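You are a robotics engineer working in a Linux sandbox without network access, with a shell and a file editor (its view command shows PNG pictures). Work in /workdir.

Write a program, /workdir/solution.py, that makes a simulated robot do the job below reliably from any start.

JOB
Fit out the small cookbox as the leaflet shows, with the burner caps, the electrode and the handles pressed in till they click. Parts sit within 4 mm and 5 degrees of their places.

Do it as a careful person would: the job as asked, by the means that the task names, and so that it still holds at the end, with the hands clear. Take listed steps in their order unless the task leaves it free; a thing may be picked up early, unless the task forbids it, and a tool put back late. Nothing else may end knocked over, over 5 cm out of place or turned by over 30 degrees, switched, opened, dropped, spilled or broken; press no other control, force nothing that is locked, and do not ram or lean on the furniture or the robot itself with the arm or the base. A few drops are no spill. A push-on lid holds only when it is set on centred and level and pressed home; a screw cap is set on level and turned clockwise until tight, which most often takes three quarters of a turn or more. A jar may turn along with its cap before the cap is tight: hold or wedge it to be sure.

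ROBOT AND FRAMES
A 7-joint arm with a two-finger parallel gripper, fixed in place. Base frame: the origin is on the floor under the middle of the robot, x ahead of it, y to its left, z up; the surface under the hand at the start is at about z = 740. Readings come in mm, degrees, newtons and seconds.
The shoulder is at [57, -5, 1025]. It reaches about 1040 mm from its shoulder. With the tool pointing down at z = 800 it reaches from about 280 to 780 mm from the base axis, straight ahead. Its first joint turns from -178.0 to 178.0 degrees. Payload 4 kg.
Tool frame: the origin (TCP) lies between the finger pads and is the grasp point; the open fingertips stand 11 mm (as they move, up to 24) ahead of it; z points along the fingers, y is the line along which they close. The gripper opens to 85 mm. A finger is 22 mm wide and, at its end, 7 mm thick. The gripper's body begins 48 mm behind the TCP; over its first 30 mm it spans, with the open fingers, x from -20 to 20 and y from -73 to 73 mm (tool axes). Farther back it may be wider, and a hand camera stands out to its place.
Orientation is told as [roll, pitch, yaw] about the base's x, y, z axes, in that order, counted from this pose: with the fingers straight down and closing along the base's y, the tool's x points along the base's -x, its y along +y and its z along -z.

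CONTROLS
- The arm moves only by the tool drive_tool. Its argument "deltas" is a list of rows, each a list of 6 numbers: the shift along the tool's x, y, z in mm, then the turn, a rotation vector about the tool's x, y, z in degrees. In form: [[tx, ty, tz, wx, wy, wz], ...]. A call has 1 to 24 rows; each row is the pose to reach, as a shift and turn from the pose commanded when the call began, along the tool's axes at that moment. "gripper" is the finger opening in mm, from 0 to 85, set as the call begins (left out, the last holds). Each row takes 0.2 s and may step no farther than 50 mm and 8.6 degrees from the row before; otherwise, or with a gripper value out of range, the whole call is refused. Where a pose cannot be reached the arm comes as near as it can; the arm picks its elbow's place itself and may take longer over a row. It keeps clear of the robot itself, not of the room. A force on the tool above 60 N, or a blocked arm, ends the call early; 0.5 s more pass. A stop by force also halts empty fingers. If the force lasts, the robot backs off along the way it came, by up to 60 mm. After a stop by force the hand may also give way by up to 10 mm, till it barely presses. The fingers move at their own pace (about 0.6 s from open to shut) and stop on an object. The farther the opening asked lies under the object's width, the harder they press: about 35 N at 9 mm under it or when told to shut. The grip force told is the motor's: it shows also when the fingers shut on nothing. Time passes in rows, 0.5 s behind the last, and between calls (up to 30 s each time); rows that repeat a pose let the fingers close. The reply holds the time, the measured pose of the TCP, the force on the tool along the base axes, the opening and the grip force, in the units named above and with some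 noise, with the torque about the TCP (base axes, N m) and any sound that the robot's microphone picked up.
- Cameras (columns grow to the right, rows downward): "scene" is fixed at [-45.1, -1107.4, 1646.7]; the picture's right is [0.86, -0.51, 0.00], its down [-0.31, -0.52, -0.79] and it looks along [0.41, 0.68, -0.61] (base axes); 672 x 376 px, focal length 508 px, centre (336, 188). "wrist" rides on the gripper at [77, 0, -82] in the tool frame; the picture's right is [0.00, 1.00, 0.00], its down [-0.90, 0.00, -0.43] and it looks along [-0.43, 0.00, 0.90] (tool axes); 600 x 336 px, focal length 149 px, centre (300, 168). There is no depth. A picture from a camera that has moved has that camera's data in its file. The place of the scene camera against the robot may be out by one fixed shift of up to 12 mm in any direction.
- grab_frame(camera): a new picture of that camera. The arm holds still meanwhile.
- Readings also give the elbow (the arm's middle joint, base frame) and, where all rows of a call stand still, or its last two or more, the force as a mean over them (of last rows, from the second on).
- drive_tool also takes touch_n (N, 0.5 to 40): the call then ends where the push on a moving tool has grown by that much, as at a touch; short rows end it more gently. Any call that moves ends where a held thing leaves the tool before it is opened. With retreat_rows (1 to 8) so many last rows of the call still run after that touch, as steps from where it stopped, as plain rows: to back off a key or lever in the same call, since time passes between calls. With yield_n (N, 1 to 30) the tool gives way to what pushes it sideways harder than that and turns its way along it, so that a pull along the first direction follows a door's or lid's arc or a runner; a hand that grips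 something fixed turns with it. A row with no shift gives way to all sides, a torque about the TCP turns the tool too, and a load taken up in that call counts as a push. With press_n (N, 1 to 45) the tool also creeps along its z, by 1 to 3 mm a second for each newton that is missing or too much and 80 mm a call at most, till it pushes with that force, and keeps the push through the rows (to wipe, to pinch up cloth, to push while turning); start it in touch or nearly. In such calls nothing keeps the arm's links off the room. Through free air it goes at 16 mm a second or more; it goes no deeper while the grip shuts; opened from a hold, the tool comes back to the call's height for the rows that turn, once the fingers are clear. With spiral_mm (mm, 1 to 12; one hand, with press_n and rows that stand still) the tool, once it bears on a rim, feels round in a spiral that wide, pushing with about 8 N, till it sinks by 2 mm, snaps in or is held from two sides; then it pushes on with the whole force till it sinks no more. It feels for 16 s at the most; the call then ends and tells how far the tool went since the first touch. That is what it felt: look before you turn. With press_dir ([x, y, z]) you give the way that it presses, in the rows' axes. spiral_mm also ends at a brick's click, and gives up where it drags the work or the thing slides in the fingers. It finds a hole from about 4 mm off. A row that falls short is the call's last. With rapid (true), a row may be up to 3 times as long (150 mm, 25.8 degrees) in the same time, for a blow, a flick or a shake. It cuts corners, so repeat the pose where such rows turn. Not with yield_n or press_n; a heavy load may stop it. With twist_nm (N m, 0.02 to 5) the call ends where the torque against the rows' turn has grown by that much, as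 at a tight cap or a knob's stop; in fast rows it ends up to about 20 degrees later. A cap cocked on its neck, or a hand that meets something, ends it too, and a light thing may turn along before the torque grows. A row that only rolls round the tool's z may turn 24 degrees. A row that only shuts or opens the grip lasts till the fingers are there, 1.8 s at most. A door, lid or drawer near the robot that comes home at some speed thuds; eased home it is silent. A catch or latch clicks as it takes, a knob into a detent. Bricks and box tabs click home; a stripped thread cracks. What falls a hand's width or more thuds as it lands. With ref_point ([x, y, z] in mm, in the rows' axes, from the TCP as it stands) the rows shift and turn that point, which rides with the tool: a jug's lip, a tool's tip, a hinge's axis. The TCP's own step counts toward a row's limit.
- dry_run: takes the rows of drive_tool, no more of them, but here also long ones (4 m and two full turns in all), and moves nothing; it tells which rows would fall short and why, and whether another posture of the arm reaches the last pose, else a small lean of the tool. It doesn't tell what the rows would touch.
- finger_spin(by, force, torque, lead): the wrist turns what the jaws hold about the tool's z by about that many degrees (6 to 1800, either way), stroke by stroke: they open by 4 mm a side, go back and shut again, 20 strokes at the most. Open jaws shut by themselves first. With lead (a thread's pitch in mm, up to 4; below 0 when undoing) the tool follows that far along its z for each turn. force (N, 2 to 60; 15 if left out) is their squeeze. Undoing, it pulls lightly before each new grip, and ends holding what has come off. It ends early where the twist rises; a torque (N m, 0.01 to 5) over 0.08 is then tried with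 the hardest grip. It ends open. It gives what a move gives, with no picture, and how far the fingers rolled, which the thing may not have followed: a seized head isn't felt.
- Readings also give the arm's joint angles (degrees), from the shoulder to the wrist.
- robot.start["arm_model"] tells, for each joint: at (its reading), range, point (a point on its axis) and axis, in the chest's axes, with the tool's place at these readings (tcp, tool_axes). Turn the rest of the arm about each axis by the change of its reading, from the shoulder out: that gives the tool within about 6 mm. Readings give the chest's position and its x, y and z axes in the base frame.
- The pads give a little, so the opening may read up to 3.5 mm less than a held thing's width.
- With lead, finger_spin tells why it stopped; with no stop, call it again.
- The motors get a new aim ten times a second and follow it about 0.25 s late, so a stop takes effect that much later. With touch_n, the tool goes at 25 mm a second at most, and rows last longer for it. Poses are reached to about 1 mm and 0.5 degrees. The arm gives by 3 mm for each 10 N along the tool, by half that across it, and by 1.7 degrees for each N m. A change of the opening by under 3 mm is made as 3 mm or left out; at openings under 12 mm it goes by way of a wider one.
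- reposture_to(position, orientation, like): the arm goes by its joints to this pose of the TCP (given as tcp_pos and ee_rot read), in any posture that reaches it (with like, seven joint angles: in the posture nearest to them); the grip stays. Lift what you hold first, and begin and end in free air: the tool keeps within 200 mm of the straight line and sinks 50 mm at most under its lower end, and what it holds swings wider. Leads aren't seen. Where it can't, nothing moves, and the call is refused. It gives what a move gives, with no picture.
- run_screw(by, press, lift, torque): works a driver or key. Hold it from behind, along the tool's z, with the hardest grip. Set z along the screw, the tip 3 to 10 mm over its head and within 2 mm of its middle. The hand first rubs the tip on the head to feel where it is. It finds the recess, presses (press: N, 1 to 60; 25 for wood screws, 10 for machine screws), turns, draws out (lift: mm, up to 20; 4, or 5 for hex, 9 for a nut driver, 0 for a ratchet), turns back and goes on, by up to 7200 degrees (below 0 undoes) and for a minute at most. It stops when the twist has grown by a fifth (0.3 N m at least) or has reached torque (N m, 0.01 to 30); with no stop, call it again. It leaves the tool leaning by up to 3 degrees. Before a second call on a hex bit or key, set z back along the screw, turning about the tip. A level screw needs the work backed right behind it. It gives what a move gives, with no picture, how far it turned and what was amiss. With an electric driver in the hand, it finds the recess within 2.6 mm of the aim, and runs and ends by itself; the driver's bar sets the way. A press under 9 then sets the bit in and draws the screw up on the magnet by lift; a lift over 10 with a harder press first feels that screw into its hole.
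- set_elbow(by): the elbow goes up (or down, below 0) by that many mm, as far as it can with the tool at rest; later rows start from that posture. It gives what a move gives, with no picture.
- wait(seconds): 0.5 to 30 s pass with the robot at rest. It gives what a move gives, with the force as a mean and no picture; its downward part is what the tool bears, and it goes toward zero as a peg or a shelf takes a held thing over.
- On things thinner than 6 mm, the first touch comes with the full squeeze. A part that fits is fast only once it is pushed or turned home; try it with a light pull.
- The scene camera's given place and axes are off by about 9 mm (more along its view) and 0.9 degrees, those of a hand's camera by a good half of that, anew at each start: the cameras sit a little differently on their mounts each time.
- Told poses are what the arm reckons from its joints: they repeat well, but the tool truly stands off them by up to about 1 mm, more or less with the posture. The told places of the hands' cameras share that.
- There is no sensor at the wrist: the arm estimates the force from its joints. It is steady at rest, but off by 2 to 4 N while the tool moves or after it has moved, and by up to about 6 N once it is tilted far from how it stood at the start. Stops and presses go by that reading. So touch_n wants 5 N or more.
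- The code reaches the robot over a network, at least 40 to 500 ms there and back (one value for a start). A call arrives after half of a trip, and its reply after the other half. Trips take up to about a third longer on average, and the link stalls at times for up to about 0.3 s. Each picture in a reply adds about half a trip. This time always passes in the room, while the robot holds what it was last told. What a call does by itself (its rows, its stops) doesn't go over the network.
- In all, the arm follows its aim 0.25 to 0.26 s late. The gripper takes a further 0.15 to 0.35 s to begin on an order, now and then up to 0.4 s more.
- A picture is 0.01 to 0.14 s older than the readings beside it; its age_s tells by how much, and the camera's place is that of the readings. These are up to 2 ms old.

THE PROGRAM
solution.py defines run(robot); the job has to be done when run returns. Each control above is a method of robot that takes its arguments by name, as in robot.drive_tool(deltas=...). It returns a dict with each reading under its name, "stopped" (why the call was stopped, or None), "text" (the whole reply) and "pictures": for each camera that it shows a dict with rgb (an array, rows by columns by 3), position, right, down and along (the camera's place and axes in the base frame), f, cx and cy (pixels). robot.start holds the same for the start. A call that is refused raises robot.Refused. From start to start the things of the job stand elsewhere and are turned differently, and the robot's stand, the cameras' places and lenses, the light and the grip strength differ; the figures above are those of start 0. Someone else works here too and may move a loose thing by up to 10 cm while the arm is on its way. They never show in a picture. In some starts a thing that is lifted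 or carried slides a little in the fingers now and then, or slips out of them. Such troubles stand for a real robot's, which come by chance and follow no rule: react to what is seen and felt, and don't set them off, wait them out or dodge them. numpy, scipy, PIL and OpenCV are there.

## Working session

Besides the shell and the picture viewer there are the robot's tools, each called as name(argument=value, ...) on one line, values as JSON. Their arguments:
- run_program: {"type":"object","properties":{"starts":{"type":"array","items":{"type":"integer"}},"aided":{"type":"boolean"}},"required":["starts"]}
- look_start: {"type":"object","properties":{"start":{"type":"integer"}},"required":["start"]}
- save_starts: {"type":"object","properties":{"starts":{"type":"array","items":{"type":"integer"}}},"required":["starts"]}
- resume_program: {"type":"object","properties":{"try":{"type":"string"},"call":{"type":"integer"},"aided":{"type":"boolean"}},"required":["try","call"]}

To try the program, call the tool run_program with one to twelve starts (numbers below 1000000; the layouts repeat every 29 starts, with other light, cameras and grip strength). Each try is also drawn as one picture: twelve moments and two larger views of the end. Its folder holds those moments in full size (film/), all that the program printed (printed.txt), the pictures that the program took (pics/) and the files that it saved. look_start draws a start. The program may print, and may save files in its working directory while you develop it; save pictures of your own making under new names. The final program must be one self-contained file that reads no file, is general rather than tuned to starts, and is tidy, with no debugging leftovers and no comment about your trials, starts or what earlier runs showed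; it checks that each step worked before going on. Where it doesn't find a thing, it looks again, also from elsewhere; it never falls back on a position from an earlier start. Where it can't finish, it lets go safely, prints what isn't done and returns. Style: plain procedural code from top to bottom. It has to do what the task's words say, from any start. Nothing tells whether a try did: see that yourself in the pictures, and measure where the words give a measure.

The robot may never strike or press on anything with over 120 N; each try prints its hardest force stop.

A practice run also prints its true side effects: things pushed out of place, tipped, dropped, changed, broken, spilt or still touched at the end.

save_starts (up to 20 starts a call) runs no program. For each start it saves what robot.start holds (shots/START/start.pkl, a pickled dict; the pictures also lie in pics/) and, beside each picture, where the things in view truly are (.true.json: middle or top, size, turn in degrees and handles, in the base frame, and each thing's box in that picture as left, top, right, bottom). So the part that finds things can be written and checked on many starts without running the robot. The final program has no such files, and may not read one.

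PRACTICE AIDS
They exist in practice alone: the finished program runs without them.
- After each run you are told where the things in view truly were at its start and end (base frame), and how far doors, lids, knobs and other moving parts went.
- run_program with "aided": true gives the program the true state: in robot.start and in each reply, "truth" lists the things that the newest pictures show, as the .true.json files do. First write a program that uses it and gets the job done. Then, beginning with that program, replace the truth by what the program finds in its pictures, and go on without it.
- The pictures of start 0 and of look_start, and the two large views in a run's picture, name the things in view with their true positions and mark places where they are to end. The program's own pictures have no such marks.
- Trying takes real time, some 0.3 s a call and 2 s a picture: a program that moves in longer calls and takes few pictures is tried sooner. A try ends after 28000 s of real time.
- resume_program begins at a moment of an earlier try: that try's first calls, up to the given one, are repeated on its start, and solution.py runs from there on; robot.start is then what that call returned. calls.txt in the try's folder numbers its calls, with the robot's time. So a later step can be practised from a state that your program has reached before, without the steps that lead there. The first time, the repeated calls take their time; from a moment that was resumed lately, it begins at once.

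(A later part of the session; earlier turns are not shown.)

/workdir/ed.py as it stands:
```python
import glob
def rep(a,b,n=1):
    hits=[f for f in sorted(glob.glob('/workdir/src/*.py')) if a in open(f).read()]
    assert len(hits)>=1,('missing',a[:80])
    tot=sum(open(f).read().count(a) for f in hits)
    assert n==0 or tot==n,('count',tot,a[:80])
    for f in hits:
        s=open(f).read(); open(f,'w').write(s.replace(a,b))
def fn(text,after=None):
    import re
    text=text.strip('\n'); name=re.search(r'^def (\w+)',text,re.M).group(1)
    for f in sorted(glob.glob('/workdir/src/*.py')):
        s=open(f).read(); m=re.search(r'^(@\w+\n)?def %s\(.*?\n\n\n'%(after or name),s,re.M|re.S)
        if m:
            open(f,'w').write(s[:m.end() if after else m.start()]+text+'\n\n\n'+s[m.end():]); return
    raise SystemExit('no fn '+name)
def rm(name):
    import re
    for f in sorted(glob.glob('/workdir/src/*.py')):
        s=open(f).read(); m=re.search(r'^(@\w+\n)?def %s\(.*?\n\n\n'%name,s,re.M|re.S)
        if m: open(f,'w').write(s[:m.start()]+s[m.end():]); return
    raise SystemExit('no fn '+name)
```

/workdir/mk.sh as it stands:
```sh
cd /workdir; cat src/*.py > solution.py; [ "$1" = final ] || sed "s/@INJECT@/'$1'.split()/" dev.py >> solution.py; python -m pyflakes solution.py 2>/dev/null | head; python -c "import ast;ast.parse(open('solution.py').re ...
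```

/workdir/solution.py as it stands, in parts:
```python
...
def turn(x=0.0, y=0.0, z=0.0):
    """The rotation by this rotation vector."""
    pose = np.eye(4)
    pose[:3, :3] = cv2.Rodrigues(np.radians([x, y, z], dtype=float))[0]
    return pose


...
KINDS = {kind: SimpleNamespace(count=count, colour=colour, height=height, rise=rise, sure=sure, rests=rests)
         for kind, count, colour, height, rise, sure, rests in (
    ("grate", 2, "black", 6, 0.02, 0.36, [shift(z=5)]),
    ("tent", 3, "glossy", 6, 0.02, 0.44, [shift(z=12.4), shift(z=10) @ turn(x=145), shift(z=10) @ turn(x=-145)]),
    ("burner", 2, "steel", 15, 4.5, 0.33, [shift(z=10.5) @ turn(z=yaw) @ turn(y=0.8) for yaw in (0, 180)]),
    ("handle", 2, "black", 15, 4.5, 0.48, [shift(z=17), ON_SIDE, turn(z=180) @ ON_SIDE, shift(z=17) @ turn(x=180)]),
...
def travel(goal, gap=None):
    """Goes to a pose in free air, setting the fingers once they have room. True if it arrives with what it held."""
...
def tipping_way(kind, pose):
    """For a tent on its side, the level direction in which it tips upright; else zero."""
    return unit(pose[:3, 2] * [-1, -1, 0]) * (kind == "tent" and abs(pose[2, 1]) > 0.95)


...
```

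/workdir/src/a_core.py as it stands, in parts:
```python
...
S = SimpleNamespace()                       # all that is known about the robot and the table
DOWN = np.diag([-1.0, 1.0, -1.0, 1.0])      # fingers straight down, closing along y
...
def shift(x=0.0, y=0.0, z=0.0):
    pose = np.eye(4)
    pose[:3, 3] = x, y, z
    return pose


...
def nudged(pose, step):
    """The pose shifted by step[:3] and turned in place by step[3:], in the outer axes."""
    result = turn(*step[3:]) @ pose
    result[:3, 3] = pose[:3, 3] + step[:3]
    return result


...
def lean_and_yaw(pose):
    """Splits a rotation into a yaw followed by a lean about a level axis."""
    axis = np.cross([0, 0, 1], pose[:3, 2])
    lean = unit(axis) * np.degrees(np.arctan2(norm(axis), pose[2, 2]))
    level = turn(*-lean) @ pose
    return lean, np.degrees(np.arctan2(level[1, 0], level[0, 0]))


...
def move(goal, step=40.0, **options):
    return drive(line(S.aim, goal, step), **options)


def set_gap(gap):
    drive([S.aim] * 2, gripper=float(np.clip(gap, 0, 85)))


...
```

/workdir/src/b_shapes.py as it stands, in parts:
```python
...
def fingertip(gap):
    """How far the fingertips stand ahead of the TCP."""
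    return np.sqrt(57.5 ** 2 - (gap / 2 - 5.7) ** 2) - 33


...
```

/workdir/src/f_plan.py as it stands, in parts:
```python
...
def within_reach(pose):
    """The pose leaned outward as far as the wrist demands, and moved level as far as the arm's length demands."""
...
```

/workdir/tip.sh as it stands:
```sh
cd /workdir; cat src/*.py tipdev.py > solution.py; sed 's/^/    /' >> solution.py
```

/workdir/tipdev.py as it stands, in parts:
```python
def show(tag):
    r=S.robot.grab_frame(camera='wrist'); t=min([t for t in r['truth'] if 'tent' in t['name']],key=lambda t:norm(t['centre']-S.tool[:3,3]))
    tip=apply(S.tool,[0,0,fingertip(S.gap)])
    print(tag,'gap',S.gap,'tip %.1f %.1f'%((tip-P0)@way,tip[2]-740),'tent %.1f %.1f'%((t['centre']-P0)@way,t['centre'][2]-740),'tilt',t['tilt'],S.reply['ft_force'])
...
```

```bash
cd /workdir && cat tipdev.py; echo -----; cat src/b_shapes.py; echo ----; cat e_tip2.py | head -60; ls runs | tail -40
```

```text
def show(tag):
    r=S.robot.grab_frame(camera='wrist'); t=min([t for t in r['truth'] if 'tent' in t['name']],key=lambda t:norm(t['centre']-S.tool[:3,3]))
    tip=apply(S.tool,[0,0,fingertip(S.gap)])
    print(tag,'gap',S.gap,'tip %.1f %.1f'%((tip-P0)@way,tip[2]-740),'tent %.1f %.1f'%((t['centre']-P0)@way,t['centre'][2]-740),'tilt',t['tilt'],S.reply['ft_force'])
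def run(robot):
    global way,P0
    S.robot, S.heard, S.held = robot, "", None
    S.shoulder = np.array([60, 0, 1025.0]); read(robot.start)
    way=unit(S.tool[:3,2]*[-1,-1,0]); P0=apply(S.tool,[0,0,24])
    show('start')
    #BODY
-----
# ---------------------------------------------------------------- shapes, as unions of convex solids

def block(x0, x1, y0, y1, z0, z1):
    return np.array(list(product((x0, x1), (y0, y1), (z0, z1))), float)


def ring(x, y, radius, z, sides=20):
    angles = np.arange(sides) * 2 * np.pi / sides
    return np.c_[x + radius * np.cos(angles), y + radius * np.sin(angles), np.full(sides, z)]


def oblong(x0, x1, y0, y1, z):
    return np.array([[x0, y0, z], [x1, y0, z], [x1, y1, z], [x0, y1, z]], float)


def post(x, y, radius, z0, z1):
    return np.r_[ring(x, y, radius, z0), ring(x, y, radius, z1)]


def rod(y, z, radius, x0, x1):
    return post(y, z, radius, x0, x1)[:, [2, 0, 1]]


def rounded(corners, radius):
    ball = np.concatenate([ring(0, 0, np.cos(a), np.sin(a), 12) for a in np.radians(range(-90, 91, 30))])
    core = corners - radius * np.sign(corners - corners.mean(0))
    return np.unique((core[:, None] + radius * ball).reshape(-1, 3).round(6), axis=0)


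def make_shape(solids, marks=(), spacing=2.5):
    """Face planes, edge samples and skin samples of solids; marks are outlines on upward faces."""
    planes, edges, skin = [], [], []
    for corners in solids:
        hull = ConvexHull(corners)
        normals = hull.equations[:, :3]
        planes.append(np.unique(hull.equations.round(5), axis=0))
        for i, triangle in enumerate(corners[hull.simplices]):
            n = int(np.ptp(triangle, axis=0).max() / spacing) + 1
            a, b = np.triu_indices(n + 1)
            skin.append(np.c_[a, b - a, n - b] @ triangle / n)
            edges += [(*np.delete(triangle, k, 0), normals[i], normals[j])
                      for k, j in enumerate(hull.neighbors[i]) if j > i and normals[i] @ normals[j] < 0.9999]
    for mark in marks:
        edges += [(a, b, (0, 0, 1), (0, 0, 0.5)) for a, b in zip(mark, np.roll(mark, 1, 0))]
    samples = []
    for a, b, left, right in edges:
        n = max(1, int(norm(b - a) / spacing))
        samples += [(a + (b - a) * (k + 0.5) / n, (b - a) / n, left, right) for k in range(n)]
    points, along, left, right = np.array(samples).swapaxes(0, 1)
    corners = np.concatenate(solids)
    skin = np.concatenate([corners, points, *skin])
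    skin = skin[np.unique((skin / spacing / 1.5).round(), axis=0, return_index=True)[1]]
    return SimpleNamespace(solids=solids, planes=planes, corners=corners, skin=skin, points=points, along=along,
                           left=left, right=right, sharp=(left * right).sum(1) < 0.8,
                           radius=norm(corners, axis=1).max())


def box_shape():
    """The cookbox: origin on the table under its middle, x to its back, y to its left."""
    solids = [block(-108.7, 108.7, -139.7, 139.7, 12.2, 14.6), post(-42.1, 0, 9.7, 14, 26.2)]
    marks = [ring(-42.1, 0, 3.8, 26.2)]
    for s in (1, -1):
        solids += [block(s * 104.3, s * 108.7, -139.7, 139.7, 12.2, 90.2),      # walls
                   block(-108.7, 108.7, s * 135.3, s * 139.7, 12.2, 90.2),
                   rod(s * 106.5, 90.2, 2.05, -139.7, 139.7)[:, [1, 0, 2]],     # rim
                   rod(s * 137.4, 90.2, 2.05, -108.7, 108.7),
                   block(-36, 36, s * 139.7, s * 166.1, 67.8, 77.4),            # handle bracket
                   block(s * 87.7, s * 104.3, -135.3, 135.3, 48.5, 53),         # tent ledge
                   block(-104.3, 104.3, s * 128.2, s * 135.3, 75.6, 81),        # grate ledges
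                   block(s * 99.7, s * 104.3, -135.3, 135.3, 75.6, 81),
                   block(57.3, 80.2, s * 60.5, s * 83.7, 14, 35.1),             # post and peg
                   post(68.5, s * 72, 2.2, 35, 48.5),
                   block(-75.9, -68.3, s * 59, s * 85, 14, 25.2),               # beds of cradle and fork
                   block(12.5, 27.3, s * 33.2, s * 38.8, 14, 29.7)]
        marks.append(oblong(-25.2, 25.2, s * 152, s * 158.4, 77.4))
        for t in (1, -1):
            solids += [block(-75.9, -68.3, s * 72 + t * 13.1, s * 72 + t * 17.7, 14, 41.6),
                       block(19.9 + t * 7.4, 19.9 + t * 11.7, s * 33.2, s * 38.8, 14, 39)]
            solids += [block(s * 89.4, s * 104.3, t * y - 1.5, t * y + 1.5, 52, 60.7) for y in (25.2, 46.8, 97.3)]
    return make_shape(solids, marks, 4)


@cache
def hand_shape(gap):
    """The gripper with its linkage, camera and wrist, in the tool frame."""
    half, tip = gap / 2, fingertip(gap)
    crank = np.arcsin(37 / 57.5) - np.arcsin((half - 5.7) / 57.5)
    inner, outer = (half + 7.5, tip - 44.5), (half + 25.5, tip - 51)
    knuckle = (30.6 + 31.5 * np.cos(crank) + 3.8 * np.sin(crank), -83.5 + 31.5 * np.sin(crank) - 3.8 * np.cos(crank))
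    links = (([inner, (half + 6, tip - 22)], 5.5, 8), ([inner, outer], 5.5, 13.5),
             ([inner, (13.2, -77.5)], 6, 19.5), ([outer, knuckle, (30.6, -83.5)], 6.5, 13.5))
    finger = [block(-11, 11, half, half + 7.5, tip - 38, tip)]
    finger += [np.concatenate([rod(y, z, radius, -width, width) for y, z in joints]) for joints, radius, width in links]
    body = [np.r_[oblong(-22, 22, -14, 14, -56), post(0, 0, 39, -66, -150)],
            post(0, 0, 48, -150, -350), block(40, 98, -22, 22, -73, -135)]
    return make_shape(finger + [solid * [1, -1, 1] for solid in finger] + body, spacing=4)


def pads_shape(gap):
    """The finger pads as the camera sees them, with their rounded tips and the brackets behind them."""
    half, tip = gap / 2, fingertip(gap)
    ends = [post(x, tip - 4.5, 4.5, half, half + 6.5)[:, [0, 2, 1]] for x in (-6.5, 6.5)]
    finger = [np.concatenate([*ends, oblong(-11, 11, half, half + 6.5, tip - 37)]),
              np.r_[oblong(-8, 8, half + 6, half + 8, tip - 11),
                    block(-8, 8, half + 6, half + 12.5, tip - 19, tip - 44)]]
    return make_shape(finger + [solid * [1, -1, 1] for solid in finger], spacing=1.5)


def fingertip(gap):
    """How far the fingertips stand ahead of the TCP."""
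    return np.sqrt(57.5 ** 2 - (gap / 2 - 5.7) ** 2) - 33


def crossing(planes, origins, ways):
    """Where lines enter and leave a convex solid; they miss it where entry lies beyond exit."""
    rate = ways @ planes[:, :3].T
    at = -(origins @ planes[:, :3].T + planes[:, 3] + 0.05) / np.where(abs(rate) < 1e-9, 1e-9, rate)
    return np.where(rate < -1e-9, at, -1e9).max(-1), np.where(rate < -1e-9, 1e9, at).min(-1)


SHAPES = {
    "box": box_shape(),
    "burner": make_shape(
        [np.r_[rod(0, 0, 11.4, -81, -57), rod(0, 0, 9, -83, -52.2)],
         np.r_[rod(0, 0, 8.3, -52.5, 46), rod(0, 0, 3.7, 56, 56)],
         block(52, 82.2, -11, 11, -1, 1.8)], [ring(70.8, 0, 3.5, 1.8)]),
    "cap": make_shape([np.r_[post(0, 0, 7.75, -8.6, 7.5), ring(0, 0, 6.9, 9)]]),
    "tube": make_shape([block(-58, 58, -5.6, 5.6, -6.7, 6.8)]),
    "electrode": make_shape(
        [np.r_[post(0, 0, 6.9, -10.5, 9.6), ring(0, 0, 5.1, 12.9)],
         post(0, 0, 3.6, -19.7, -10), post(0, 0, 1, 12, 20)]),
    "tent": make_shape(
        [np.array([(x, s * y, z) for x in (-96.8, 96.8) for y, z in ((0, 12.3), (0, 10.5), (21.8, -2.8), (21.8, -4.6))])
         for s in (1, -1)] + [block(-96.8, 96.8, s * 20.3, s * 21.8, -12.1, -2.8) for s in (1, -1)]),
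    "grate": make_shape(
        [block(s * 97.7, s * 102.2, -66.3, 66.3, -4.6, 4.1) for s in (1, -1)]
        + [block(-97.7, 97.7, y - 2.3, y + 2.3, -4.6, 4.1) for y in 25.6 * np.arange(-2.5, 3)], spacing=4),
    "handle": make_shape(
        [rounded(block(-44.7, 44.7, -9.8, 9.8, -5.6, 16.6), 4.8), block(-25, 25, -1.6, 1.6, -16.7, -5)]),
    "handle rack": make_shape(
        [block(-158, 158, -22.3, 22.3, 0, 17.2)], [oblong(x - 26, x + 26, -2.9, 2.9, 17.2) for x in (-81.7, 77.5)], 4),
    "burner rack": make_shape(
        [block(-63, 63, -45.5, 45.5, 0, 4.2)] + [block(x - 5, x + 5, -45.5, 45.5, 4, 10) for x in (-47, 37)]
        + [block(x - 5, x + 5, *y, 4, 20.5) for x in (-47, 37) for y in ((-45.5, -36.5), (-17.3, 17.3), (36.5, 45.5))]),
}
SHELL = make_shape([block(-110, 110, -141, 141, 5, 92), block(-36, 36, -167, 167, 67, 78)], spacing=50)
ON_SIDE = shift(z=10) @ turn(x=90)

# For each kind: how many there are, their colour and the height at which it shows best, how far off
# their height may be, the fit that is beyond doubt, and the ways in which they come to rest.
KINDS = {kind: SimpleNamespace(count=count, colour=colour, height=height, rise=rise, sure=sure, rests=rests)
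         for kind, count, colour, height, rise, sure, rests in (
    ("grate", 2, "black", 6, 0.02, 0.36, [shift(z=5)]),
    ("tent", 3, "glossy", 6, 0.02, 0.44, [shift(z=12.4), shift(z=10) @ turn(x=145), shift(z=10) @ turn(x=-145)]),
    ("burner", 2, "steel", 15, 4.5, 0.33, [shift(z=10.5) @ turn(z=yaw) @ turn(y=0.8) for yaw in (0, 180)]),
    ("handle", 2, "black", 15, 4.5, 0.48, [shift(z=17), ON_SIDE, turn(z=180) @ ON_SIDE, shift(z=17) @ turn(x=180)]),
    ("handle rack", 1, "wood", 15, 0.02, 0.3, [turn(z=yaw) for yaw in (0, 180)]),
    ("burner rack", 1, "wood", 6, 0.02, 0.27, [turn(z=yaw) for yaw in range(0, 360, 90)]),
    ("tube", 1, "copper", 6, 4.5, 0.35, [shift(z=7)]),
    ("cap", 2, "brass", 6, 4.5, 0.35,
     [shift(z=8.75)] + [shift(z=-2) @ turn(z=yaw) @ ON_SIDE for yaw in range(0, 180, 45)]),
    ("electrode", 1, "white", 30, 4.5, 0.24,
     [shift(z=20)] + [shift(z=-3) @ turn(z=yaw) @ ON_SIDE for yaw in range(0, 360, 45)]))}

# The steps of the leaflet: each kind's places in the cookbox, and the turn after which a part is the same again.
LEAFLET = {"burner": ([shift(-2.2, y, 37.8) for y in (72, -72)], 360),
           "cap": ([shift(68.5, y, 48) for y in (72, -72)], 30),
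           "tube": ([shift(19.9, 0, 37.8) @ turn(z=90)], 180),
           "electrode": ([shift(-42.1, 0, 37)], 30),
           "tent": ([shift(0, y, 66) for y in (0, 72, -72)], 180),
           "grate": ([shift(0, y, 86.9) for y in (67.5, -67.5)], 180),
           "handle": ([shift(0, y, 83) for y in (155.2, -155.2)], 180)}

# The parts that click, and how far over their seats the press begins.
CLICKING = {"cap": 3, "electrode": 3, "handle": 4}


----
from ed import *
fn('''
def tip_upright(pose):
    """Draws the held tent from its side past its balance with loose fingers, then draws them out from under it."""
    part, S.held, way = S.held, None, tipping_way("tent", pose)[:2]
    for gap, reach, rise in (13, 16, -4), (24, 60, 0):
        set_gap(gap)
        move(shift(*reach * way, rise) @ S.aim, 4, touch_n=14)
    part.pose = shift(*pose[:2, 3] + 38 * way, S.frame[2, 3]) @ turn(z=lean_and_yaw(pose)[1]) @ KINDS["tent"].rests[0]
    S.things.append(part)
''')
rep('tip_upright(goal, width)','tip_upright(goal)')
rep('turn(x=-s * 148), 6.4, 11, (-20, 0, 20), 45, 1)','turn(x=-s * 144), 7, 17, (-20, 0, 20), 45, 1)')
rep('[shift(z=22.3) @ turn(x=roll) for roll in (88, -88)]','[shift(z=21.3) @ turn(x=roll) for roll in (100, -100)]')
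rep('((0, 0), (35, 18), (70, 18))','((0, 0), (38, 10), (76, 10))')
031_start111
032_start111
033_start111
034_start111
035_start111
036_start111
037_start122
037_start123
037_start124
037_start125
037_start126
037_start127
037_start128
037_start129
037_start130
037_start131
037_start132
037_start133
038_start128
039_start128
040_start128
041_start128
042_start111
043_start111
044_start111
045_start128
046_start111
047_start134
047_start135
047_start136
047_start137
047_start138
047_start139
047_start140
047_start141
047_start142
047_start143
047_start144
047_start145
x128
```

```bash
cd /workdir && bash tip.sh <<'E'
move(shift(z=-4) @ S.aim); show('pre')
for gap, reach, rise in (10, 14, -2), (15, 14, -2), (20, 25, 0), (20, 25, 0):
    set_gap(gap); show('gap')
    move(shift(*reach * way[:2], rise) @ S.aim, 4, touch_n=14); show('moved')
print(S.tool.round(2))
E
```

```text
(no output)
```

resume_program(try="047_start140", call=388, aided=true)

```text
start 140: the program ran to its end; ended at 688 s after 19 calls; force stops 0; side effects: cb tent0 is still touched; picture: runs/048_start140/film.png
truly, at the start (base frame, mm): short burner middle [163.0, 401.0, 759.0], turned -135.0 degrees; small grate middle [689.0, -86.0, 745.0], turned 42.0 degrees; short burner middle [201.0, 440.0, 759.0], turned -135.0 degrees; small grate middle [814.0, 153.0, 745.0], turned 32.0 degrees; short heat tent middle [278.0, 472.0, 752.0], turned -149.0 degrees; short heat tent middle [335.0, 536.0, 752.0], turned 43.0 degrees; short heat tent middle [394.0, 672.0, 752.0], turned -140.0 degrees; crossover tube middle [358.0, 299.0, 747.0], turned -43.0 degrees; burner cap middle [235.0, 321.0, 749.0], turned -122.0 degrees; burner cap middle [579.0, 17.0, 749.0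], turned -23.0 degrees; carry handle middle [450.0, 188.0, 757.0], turned 20.0 degrees; carry handle middle [450.0, 110.0, 763.0], turned 45.0 degrees; spark electrode middle [277.0, 342.0, 760.0], turned 11.0 degrees
truly, at the end (base frame, mm): short burner middle [498.0, 375.0, 778.0], turned -45.0 degrees; small grate middle [689.0, -86.0, 745.0], turned 42.0 degrees; short burner middle [599.0, 272.0, 778.0], turned -45.0 degrees; small grate middle [814.0, 153.0, 745.0], turned 32.0 degrees; short heat tent middle [271.0, 547.0, 762.0], turned -164.0 degrees; short heat tent middle [551.0, 326.0, 806.0], turned -45.0 degrees; short heat tent middle [602.0, 275.0, 806.0], turned 135.0 degrees; crossover tube middle [565.0, 340.0, 778.0], turned -45.0 degrees; burner cap middle [548.0, 425.0, 788.0], turned 40.0 degrees; carry handle middle [450.0, 188.0, 757.0], turned 20.0 degrees; carry handle middle [450.0, 110.0, 763.0], turned 45.0 degrees; small cookbox middle [550.0, 325.0, 786.0], turned -45.0 degrees; burners carton middle [475.0, 872.0, 800.0], turned -46.0 degrees
start gap 6.8 tip -0.4 31.7 tent 7.5 23.0 tilt 86 [-0.3, 0.3, 2.6]
pre gap 6.8 tip -0.4 31.7 tent 7.5 23.0 tilt 87 [-1.2, -0.6, 9.2]
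gap gap 10.0 tip -0.2 31.6 tent 6.5 22.0 tilt 91 [-0.4, 0.8, 1.7]
moved gap 10.4 tip 11.9 27.5 tent 16.6 25.0 tilt 66 [1.8, 0.3, 4.7]
gap gap 14.8 tip 13.6 25.9 tent 16.6 25.0 tilt 65 [2.0, -0.6, 3.1]
moved gap 16.0 tip 26.1 26.5 tent 26.6 25.0 tilt 52 [3.5, 0.4, 6.6]
gap gap 20.1 tip 26.3 27.0 tent 28.6 25.0 tilt 50 [1.5, 1.3, 0.4]
moved gap 21.2 tip 52.7 24.2 tent 48.6 23.0 tilt 38 [0.8, -1.2, 4.9]
gap gap 20.7 tip 52.8 24.3 tent 49.6 23.0 tilt 38 [0.6, -0.2, 3.7]
moved gap 20.1 tip 78.7 23.6 tent 66.7 21.0 tilt 29 [0.4, 0.5, 0.5]
[[-1.200e-01  5.400e-01  8.300e-01  2.376e+02]
 [ 9.900e-01  1.500e-01  4.000e-02  5.471e+02]
 [-1.000e-01  8.300e-01 -5.500e-01  7.770e+02]
 [ 0.000e+00  0.000e+00  0.000e+00  1.000e+00]]
```

```bash
cd /workdir && ls runs/048_start140/pics | head -50 | tr '\n' ' '; cat > u7.py <<'E'
import sys,glob,cv2,numpy as np
fs=sorted(glob.glob(f'runs/{sys.argv[1]}/pics/*_wrist.png'))
ims=[]
for k,f in enumerate(fs):
    a=cv2.imread(f); a=np.uint8(255*(a/255)**0.55)[20:290,150:450]; a=cv2.resize(a,None,fx=1.2,fy=1.2); cv2.putText(a,str(k),(5,20),0,.6,(0,255,0),2); ims.append(a)
ims=ims[int(sys.argv[2]) if len(sys.argv)>2 else 0:]
while len(ims)%5: ims.append(ims[0]*0)
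cv2.imwrite('v/a.png',np.vstack([np.hstack(ims[i:i+5]) for i in range(0,len(ims),5)]))
E
python u7.py 048_start140 1
```

```text
429_wrist.json 429_wrist.png 431_wrist.json 431_wrist.png 433_wrist.json 433_wrist.png 435_wrist.json 435_wrist.png 437_wrist.json 437_wrist.png 439_wrist.json 439_wrist.png 441_wrist.json 441_wrist.png 443_wrist.json 443_wrist.png 445_wrist.json 445_wrist.png 447_wrist.json 447_wrist.png 
```

View /workdir/v/a.png

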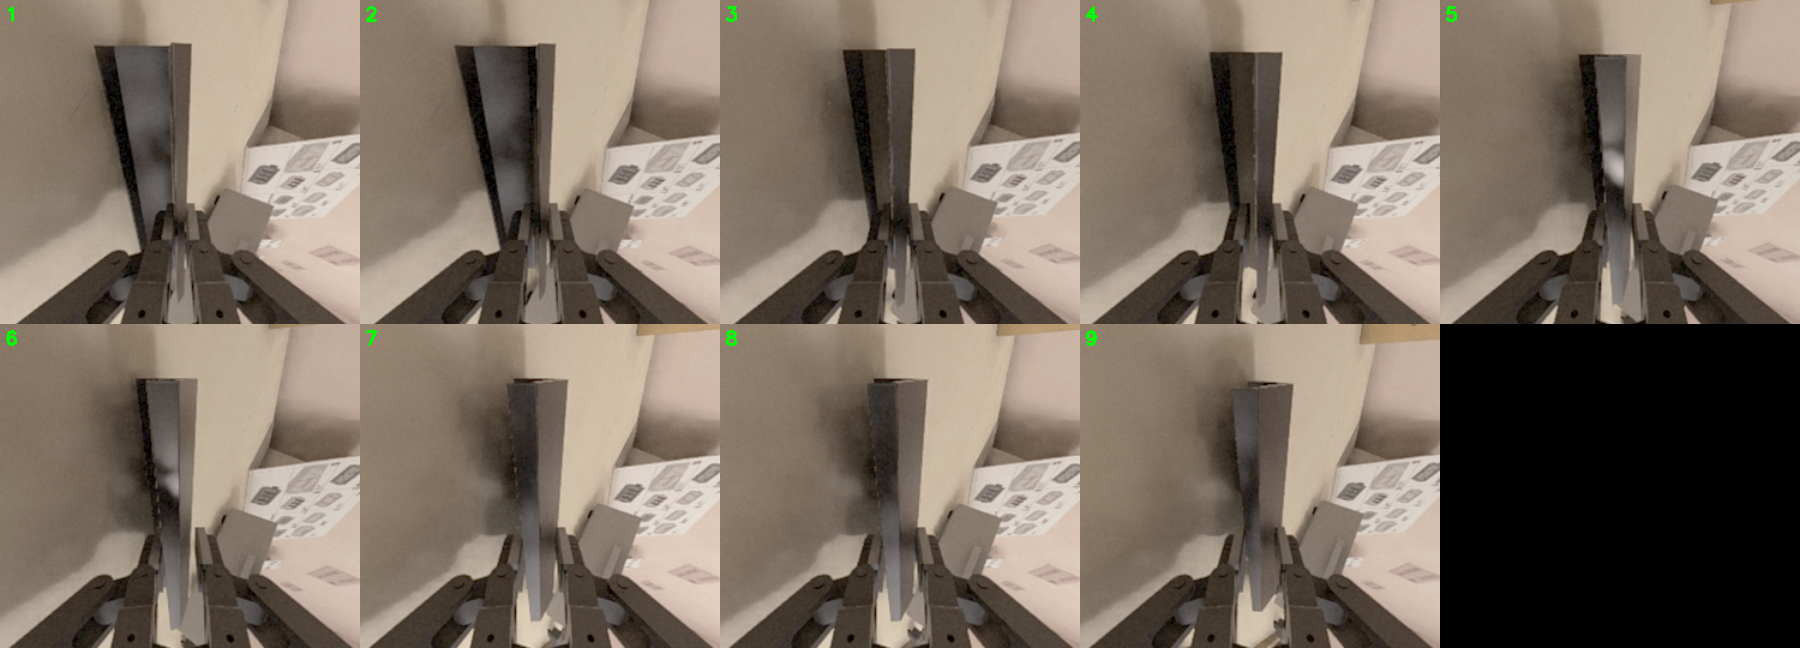

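```bash
cd /workdir && for r in runs/03[1-6]_* runs/039* runs/04[0-6]_*; do echo $r $(grep -n -i -m2 'resum\|repeat' $r/calls.txt) $(head -1 $r/calls.txt) '|' $(tail -1 $r/calls.txt); done; bash tip.sh <<'E'
move(shift(z=-4) @ S.aim)
for gap, reach, rise, righting in (10, 14, -2, 0), (15, 14, -2, 0), (20, 18, -1, 0), (22, 30, 6, 0.45), (22, 10, 14, 1):
    set_gap(gap)
    tips = S.aim @ shift(z=fingertip(gap))
    move(within_reach(nudged(tips, np.r_[reach * way[:2], rise, -righting * lean_and_yaw(tips @ DOWN)[0]]) @ shift(z=-fingertip(gap))), 4, touch_n=14); show('moved')
E
```

```text
runs/031_start111 1 5.6 s drive_tool | 195 401.6 s grab_frame
runs/032_start111 1 5.6 s drive_tool | 197 403.7 s grab_frame
runs/033_start111 1 5.6 s drive_tool | 311 613.7 s grab_frame
runs/034_start111 1 5.6 s drive_tool | 212 424.8 s grab_frame
runs/035_start111 1 5.6 s drive_tool | 212 425.0 s grab_frame
runs/036_start111 1 5.6 s drive_tool | 214 427.4 s grab_frame
runs/039_start128 1 4.9 s drive_tool | 439 849.6 s grab_frame
runs/040_start128 1 4.9 s drive_tool | 452 866.3 s grab_frame
runs/041_start128 1 4.9 s drive_tool | 468 916.9 s grab_frame
runs/042_start111 1 5.6 s drive_tool | 213 426.8 s grab_frame
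runs/043_start111 1 5.6 s drive_tool | 215 430.2 s grab_frame
runs/044_start111 1 5.6 s drive_tool | 213 427.9 s grab_frame
runs/045_start128 1 4.9 s drive_tool | 468 917.5 s grab_frame
runs/046_start111 1 5.6 s drive_tool | 217 430.6 s grab_frame
```

resume_program(try="047_start140", call=388, aided=true)

```text
start 140: the program ran to its end; ended at 689 s after 17 calls; force stops 0; side effects: cb tent0 is still touched; picture: runs/049_start140/film.png
truly, at the start (base frame, mm): short burner middle [163.0, 401.0, 759.0], turned -135.0 degrees; small grate middle [689.0, -86.0, 745.0], turned 42.0 degrees; short burner middle [201.0, 440.0, 759.0], turned -135.0 degrees; small grate middle [814.0, 153.0, 745.0], turned 32.0 degrees; short heat tent middle [278.0, 472.0, 752.0], turned -149.0 degrees; short heat tent middle [335.0, 536.0, 752.0], turned 43.0 degrees; short heat tent middle [394.0, 672.0, 752.0], turned -140.0 degrees; crossover tube middle [358.0, 299.0, 747.0], turned -43.0 degrees; burner cap middle [235.0, 321.0, 749.0], turned -122.0 degrees; burner cap middle [579.0, 17.0, 749.0], turned -23.0 degrees; carry handle middle [450.0, 188.0, 757.0], turned 20.0 degrees; carry handle middle [450.0, 110.0, 763.0], turned 45.0 degrees; spark electrode middle [277.0, 342.0, 760.0], turned 11.0 degrees
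truly, at the end (base frame, mm): short burner middle [498.0, 375.0, 778.0], turned -45.0 degrees; small grate middle [689.0, -86.0, 745.0], turned 42.0 degrees; short burner middle [599.0, 272.0, 778.0], turned -45.0 degrees; small grate middle [814.0, 153.0, 745.0], turned 32.0 degrees; short heat tent middle [271.0, 547.0, 765.0], turned -164.0 degrees; short heat tent middle [551.0, 326.0, 806.0], turned -45.0 degrees; short heat tent middle [602.0, 275.0, 806.0], turned 135.0 degrees; crossover tube middle [565.0, 340.0, 778.0], turned -45.0 degrees; burner cap middle [548.0, 425.0, 788.0], turned 40.0 degrees; carry handle middle [450.0, 188.0, 757.0], turned 20.0 degrees; carry handle middle [450.0, 110.0, 763.0], turned 45.0 degrees; small cookbox middle [550.0, 325.0, 786.0], turned -45.0 degrees; burners carton middle [475.0, 872.0, 800.0], turned -46.0 degrees
start gap 6.8 tip -0.4 31.7 tent 7.5 23.0 tilt 86 [-0.3, 0.3, 2.6]
moved gap 10.9 tip 12.4 27.4 tent 17.6 25.0 tilt 64 [0.8, -0.5, 5.7]
moved gap 15.6 tip 26.1 26.5 tent 26.7 25.0 tilt 52 [0.8, -0.7, 5.5]
moved gap 21.2 tip 45.8 24.3 tent 43.6 23.0 tilt 39 [1.2, 0.2, 2.9]
moved gap 23.1 tip 75.4 29.3 tent 66.7 25.0 tilt 68 [1.1, 0.8, 0.1]
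moved gap 23.1 tip 86.4 43.1 tent 65.7 25.0 tilt 70 [0.1, -0.4, 0.9]
```

```bash
cd /workdir && python u7.py 049_start140 1
```

```text
(no output)
```

View /workdir/v/a.png

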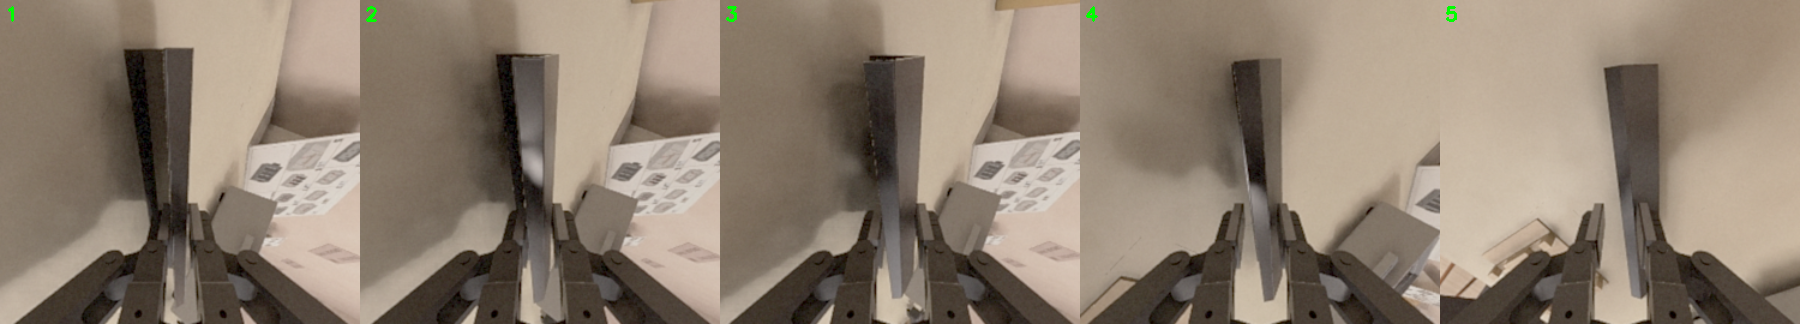

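```bash
cd /workdir && for r in 046_start111 044_start111 036_start111 040_start128 045_start128; do echo $r; ls runs/$r/pics | grep -c png; tail -25 runs/$r/calls.txt | awk '{printf "%s:%s ",$1,substr($4,1,1)}'; echo; tail -12 runs/$r/solution.py | cut -c1-160; done; bash tip.sh <<'E'
move(shift(z=-4) @ S.aim)
for gap, reach, rise in (10, 14, -2), (15, 14, -2), (20, 18, 0), (31, 15, 0), (31, 15, 0), (31, 15, 0):
    set_gap(gap)
    move(shift(*reach * way[:2], rise) @ S.aim, 4, touch_n=14); show('moved')
E
```

```text
046_start111
11
193:d 194:d 195:d 196:g 197:d 198:d 199:g 200:d 201:g 202:d 203:g 204:d 205:g 206:d 207:g 208:d 209:g 210:d 211:g 212:d 213:g 214:d 215:g 216:d 217:g 
    S.robot, S.heard, S.held = robot, "", None
    S.shoulder = np.array([60, 0, 1025.0]); read(robot.start)
    way=unit(S.tool[:3,2]*[-1,-1,0]); P0=apply(S.tool,[0,0,24])
    show('start')
    #BODY
    move(shift(z=39-(P0[2]-740))@S.aim)
    ax=S.aim[:3,0]*[1,1,0]; way=unit(np.cross(ax,[0,0,1])); way=way*np.sign(way@-S.aim[:3,2])
    c=apply(S.aim,[0,0,8]); move(shift(*c)@turn(*np.cross([0,0,1],way)*13)@shift(*-c)@S.aim); show('turned')
    feel(line(S.aim,shift(z=-9)@S.aim,2),5); show('down')
    for gap,reach,rise in (0,2,-4),(9,12,-2),(14,12,-2),(20,52,0):
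        set_gap(gap); show('open')
        move(shift(*reach*way[:2],rise)@S.aim,4,touch_n=20); show('step')
044_start111
9
189:d 190:d 191:d 192:g 193:d 194:d 195:d 196:g 197:d 198:d 199:g 200:d 201:g 202:d 203:g 204:d 205:g 206:d 207:g 208:d 209:g 210:d 211:g 212:d 213:g 
    S.robot, S.heard, S.held = robot, "", None
    S.shoulder = np.array([60, 0, 1025.0]); read(robot.start)
    way=unit(S.tool[:3,2]*[-1,-1,0]); P0=apply(S.tool,[0,0,24])
    show('start')
    #BODY
    move(shift(z=39-(P0[2]-740))@S.aim)
    ax=S.aim[:3,0]*[1,1,0]; way=unit(np.cross(ax,[0,0,1])); way=way*np.sign(way@-S.aim[:3,2])
    c=apply(S.aim,[0,0,8]); move(shift(*c)@turn(*np.cross([0,0,1],way)*13)@shift(*-c)@S.aim); show('turned')
    feel(line(S.aim,shift(z=-9)@S.aim,2),5); show('down')
    for gap,reach,rise in (0,2,-4),(13,20,-4),(20,56,0):
        set_gap(gap); show('open')
        move(shift(*reach*way[:2],rise)@S.aim,4,touch_n=20); show('step')
036_start111
10
190:d 191:d 192:g 193:d 194:d 195:d 196:g 197:d 198:g 199:d 200:g 201:d 202:g 203:d 204:g 205:d 206:g 207:d 208:g 209:d 210:g 211:d 212:g 213:d 214:g 
def run(robot):
    global way,P0
    S.robot, S.heard, S.held = robot, "", None
    S.shoulder = np.array([60, 0, 1025.0]); read(robot.start)
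    way=unit(S.tool[:3,2]*[-1,-1,0]); P0=apply(S.tool,[0,0,24])
    show('start')
    #BODY
    piv=shift(*(P0+15.3*way)[:2],740)
    move(shift(z=1.2)@piv@turn(*15*np.cross([0,0,1],way))@inv(piv)@S.aim,4); show('turned')
    for gap,reach,rise in (10,16,-5),(22,18,-1),(22,20,0),(22,20,0):
        set_gap(gap); show('gap')
        move(shift(*reach*way[:2],rise)@S.aim,4,touch_n=14); show('swept')
040_start128
16
428:g 429:d 430:g 431:d 432:g 433:d 434:g 435:d 436:g 437:d 438:g 439:d 440:g 441:d 442:g 443:d 444:g 445:d 446:g 447:d 448:g 449:d 450:g 451:d 452:g 
    move(shift(z=10)@S.aim)
    c=apply(S.aim,[0,0,8]); move(shift(*c)@turn(*np.cross([0,0,1],way)*15)@shift(*-c)@S.aim); show('turned')
    feel(line(S.aim,shift(z=-9)@S.aim,2),5); show('down')
    set_gap(10); show('open')
    for k in range(4):
        move(shift(*4*way[:2],-1)@S.aim,4,touch_n=14); show('step')
    set_gap(14); show('open')
    for k in range(3):
        move(shift(*4*way[:2],-1)@S.aim,4,touch_n=14); show('step')
    set_gap(24); show('open')
    for k in range(3):
        move(shift(*20*way[:2],0)@S.aim,4,touch_n=14); show('step')
045_start128
9
444:d 445:d 446:d 447:g 448:d 449:d 450:d 451:g 452:d 453:d 454:g 455:d 456:g 457:d 458:g 459:d 460:g 461:d 462:g 463:d 464:g 465:d 466:g 467:d 468:g 
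    S.robot, S.heard, S.held = robot, "", None
    S.shoulder = np.array([60, 0, 1025.0]); read(robot.start)
    way=unit(S.tool[:3,2]*[-1,-1,0]); P0=apply(S.tool,[0,0,24])
    show('start')
    #BODY
    move(shift(z=39-(P0[2]-740))@S.aim)
    ax=S.aim[:3,0]*[1,1,0]; way=unit(np.cross(ax,[0,0,1])); way=way*np.sign(way@-S.aim[:3,2])
    c=apply(S.aim,[0,0,8]); move(shift(*c)@turn(*np.cross([0,0,1],way)*13)@shift(*-c)@S.aim); show('turned')
    feel(line(S.aim,shift(z=-9)@S.aim,2),5); show('down')
    for gap,reach,rise in (0,2,-4),(13,20,-4),(20,56,0):
        set_gap(gap); show('open')
        move(shift(*reach*way[:2],rise)@S.aim,4,touch_n=20); show('step')
```

resume_program(try="047_start140", call=388, aided=true)

```text
start 140: the program ran to its end; ended at 690 s after 20 calls; force stops 0; side effects: none; picture: runs/050_start140/film.png
truly, at the start (base frame, mm): short burner middle [163.0, 401.0, 759.0], turned -135.0 degrees; small grate middle [689.0, -86.0, 745.0], turned 42.0 degrees; short burner middle [201.0, 440.0, 759.0], turned -135.0 degrees; small grate middle [814.0, 153.0, 745.0], turned 32.0 degrees; short heat tent middle [278.0, 472.0, 752.0], turned -149.0 degrees; short heat tent middle [335.0, 536.0, 752.0], turned 43.0 degrees; short heat tent middle [394.0, 672.0, 752.0], turned -140.0 degrees; crossover tube middle [358.0, 299.0, 747.0], turned -43.0 degrees; burner cap middle [235.0, 321.0, 749.0], turned -122.0 degrees; burner cap middle [579.0, 17.0, 749.0], turned -23.0 degrees; carry handle middle [450.0, 188.0, 757.0], turned 20.0 degrees; carry handle middle [450.0, 110.0, 763.0], turned 45.0 degrees; spark electrode middle [277.0, 342.0, 760.0], turned 11.0 degrees
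truly, at the end (base frame, mm): short burner middle [498.0, 375.0, 778.0], turned -45.0 degrees; small grate middle [689.0, -86.0, 745.0], turned 42.0 degrees; short burner middle [599.0, 272.0, 778.0], turned -45.0 degrees; small grate middle [814.0, 153.0, 745.0], turned 32.0 degrees; short heat tent middle [281.0, 546.0, 752.0], turned -164.0 degrees; short heat tent middle [551.0, 326.0, 806.0], turned -45.0 degrees; short heat tent middle [602.0, 275.0, 806.0], turned 135.0 degrees; crossover tube middle [565.0, 340.0, 778.0], turned -45.0 degrees; burner cap middle [548.0, 425.0, 788.0], turned 40.0 degrees; carry handle middle [450.0, 188.0, 757.0], turned 20.0 degrees; carry handle middle [450.0, 110.0, 763.0], turned 45.0 degrees; small cookbox middle [550.0, 325.0, 786.0], turned -45.0 degrees; burners carton middle [475.0, 872.0, 800.0], turned -46.0 degrees
start gap 6.8 tip -0.4 31.7 tent 7.5 23.0 tilt 86 [-0.3, 0.3, 2.6]
moved gap 10.4 tip 12.5 26.9 tent 18.6 25.0 tilt 65 [0.5, -0.7, 5.8]
moved gap 15.6 tip 27.1 26.7 tent 27.6 25.0 tilt 52 [0.0, -0.8, 6.6]
moved gap 20.7 tip 45.1 24.2 tent 43.6 24.0 tilt 40 [2.2, 0.8, 1.6]
moved gap 30.8 tip 62.2 23.8 tent 53.7 20.0 tilt 24 [-0.5, 0.0, 0.3]
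moved gap 30.8 tip 76.4 24.9 tent 55.7 12.0 tilt 0 [0.7, -0.3, 0.7]
moved gap 30.8 tip 91.9 24.5 tent 55.7 12.0 tilt 0 [2.0, 0.4, 0.6]
```

```bash
cd /workdir && cat > e_tip3.py <<'E'
from ed import *
fn('''
def tip_upright(pose):
    """Draws the held tent from its side past its balance with loose fingers, then draws them out from under it."""
    part, S.held, way = S.held, None, tipping_way("tent", pose)[:2]
    move(shift(z=-4) @ S.aim)
    for gap, reach, rise in (10, 14, -2), (15, 14, -2), (20, 18, 0), (31, 44, 0):
        set_gap(gap)
        move(shift(*reach * way, rise) @ S.aim, 4, touch_n=14)
    part.pose = shift(*pose[:2, 3] + 45 * way, S.frame[2, 3]) @ turn(z=lean_and_yaw(pose)[1]) @ KINDS["tent"].rests[0]
    S.things.append(part)
    # Nothing stays hanging on open fingers that point straight down.
    travel(within_reach(nudged(S.aim, np.r_[0, 0, 50, -lean_and_yaw(S.aim @ DOWN)[0]])))
''')
rep('((0, 0), (38, 10), (76, 10))','((0, 0), (45, 18), (90, 18))')
E
python e_tip3.py; bash mk.sh final; python lint.py | grep -v 'undefined top'; awk 'length>120' solution.py; diff old/final_v3.py solution.py; cp solution.py old/final_v4.py
```

```text
1951 solution.py
unused top: {'run'}
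S only stored set() only loaded set()
1350c1350
<             for reach, spread in ((0, 0), (38, 10), (76, 10)) if tipping[stop].any() else ((0, 0),):
---
>             for reach, spread in ((0, 0), (45, 18), (90, 18)) if tipping[stop].any() else ((0, 0),):
1766c1766
<     for gap, reach, rise in (10, 14, -2), (15, 14, -2), (20, 50, 0):
---
>     for gap, reach, rise in (10, 14, -2), (15, 14, -2), (20, 18, 0), (31, 44, 0):
1769c1769
<     part.pose = shift(*pose[:2, 3] + 38 * way, S.frame[2, 3]) @ turn(z=lean_and_yaw(pose)[1]) @ KINDS["tent"].rests[0]
---
>     part.pose = shift(*pose[:2, 3] + 45 * way, S.frame[2, 3]) @ turn(z=lean_and_yaw(pose)[1]) @ KINDS["tent"].rests[0]
1770a1771,1772
>     # Nothing stays hanging on open fingers that point straight down.
>     travel(within_reach(nudged(S.aim, np.r_[0, 0, 50, -lean_and_yaw(S.aim @ DOWN)[0]])))
```

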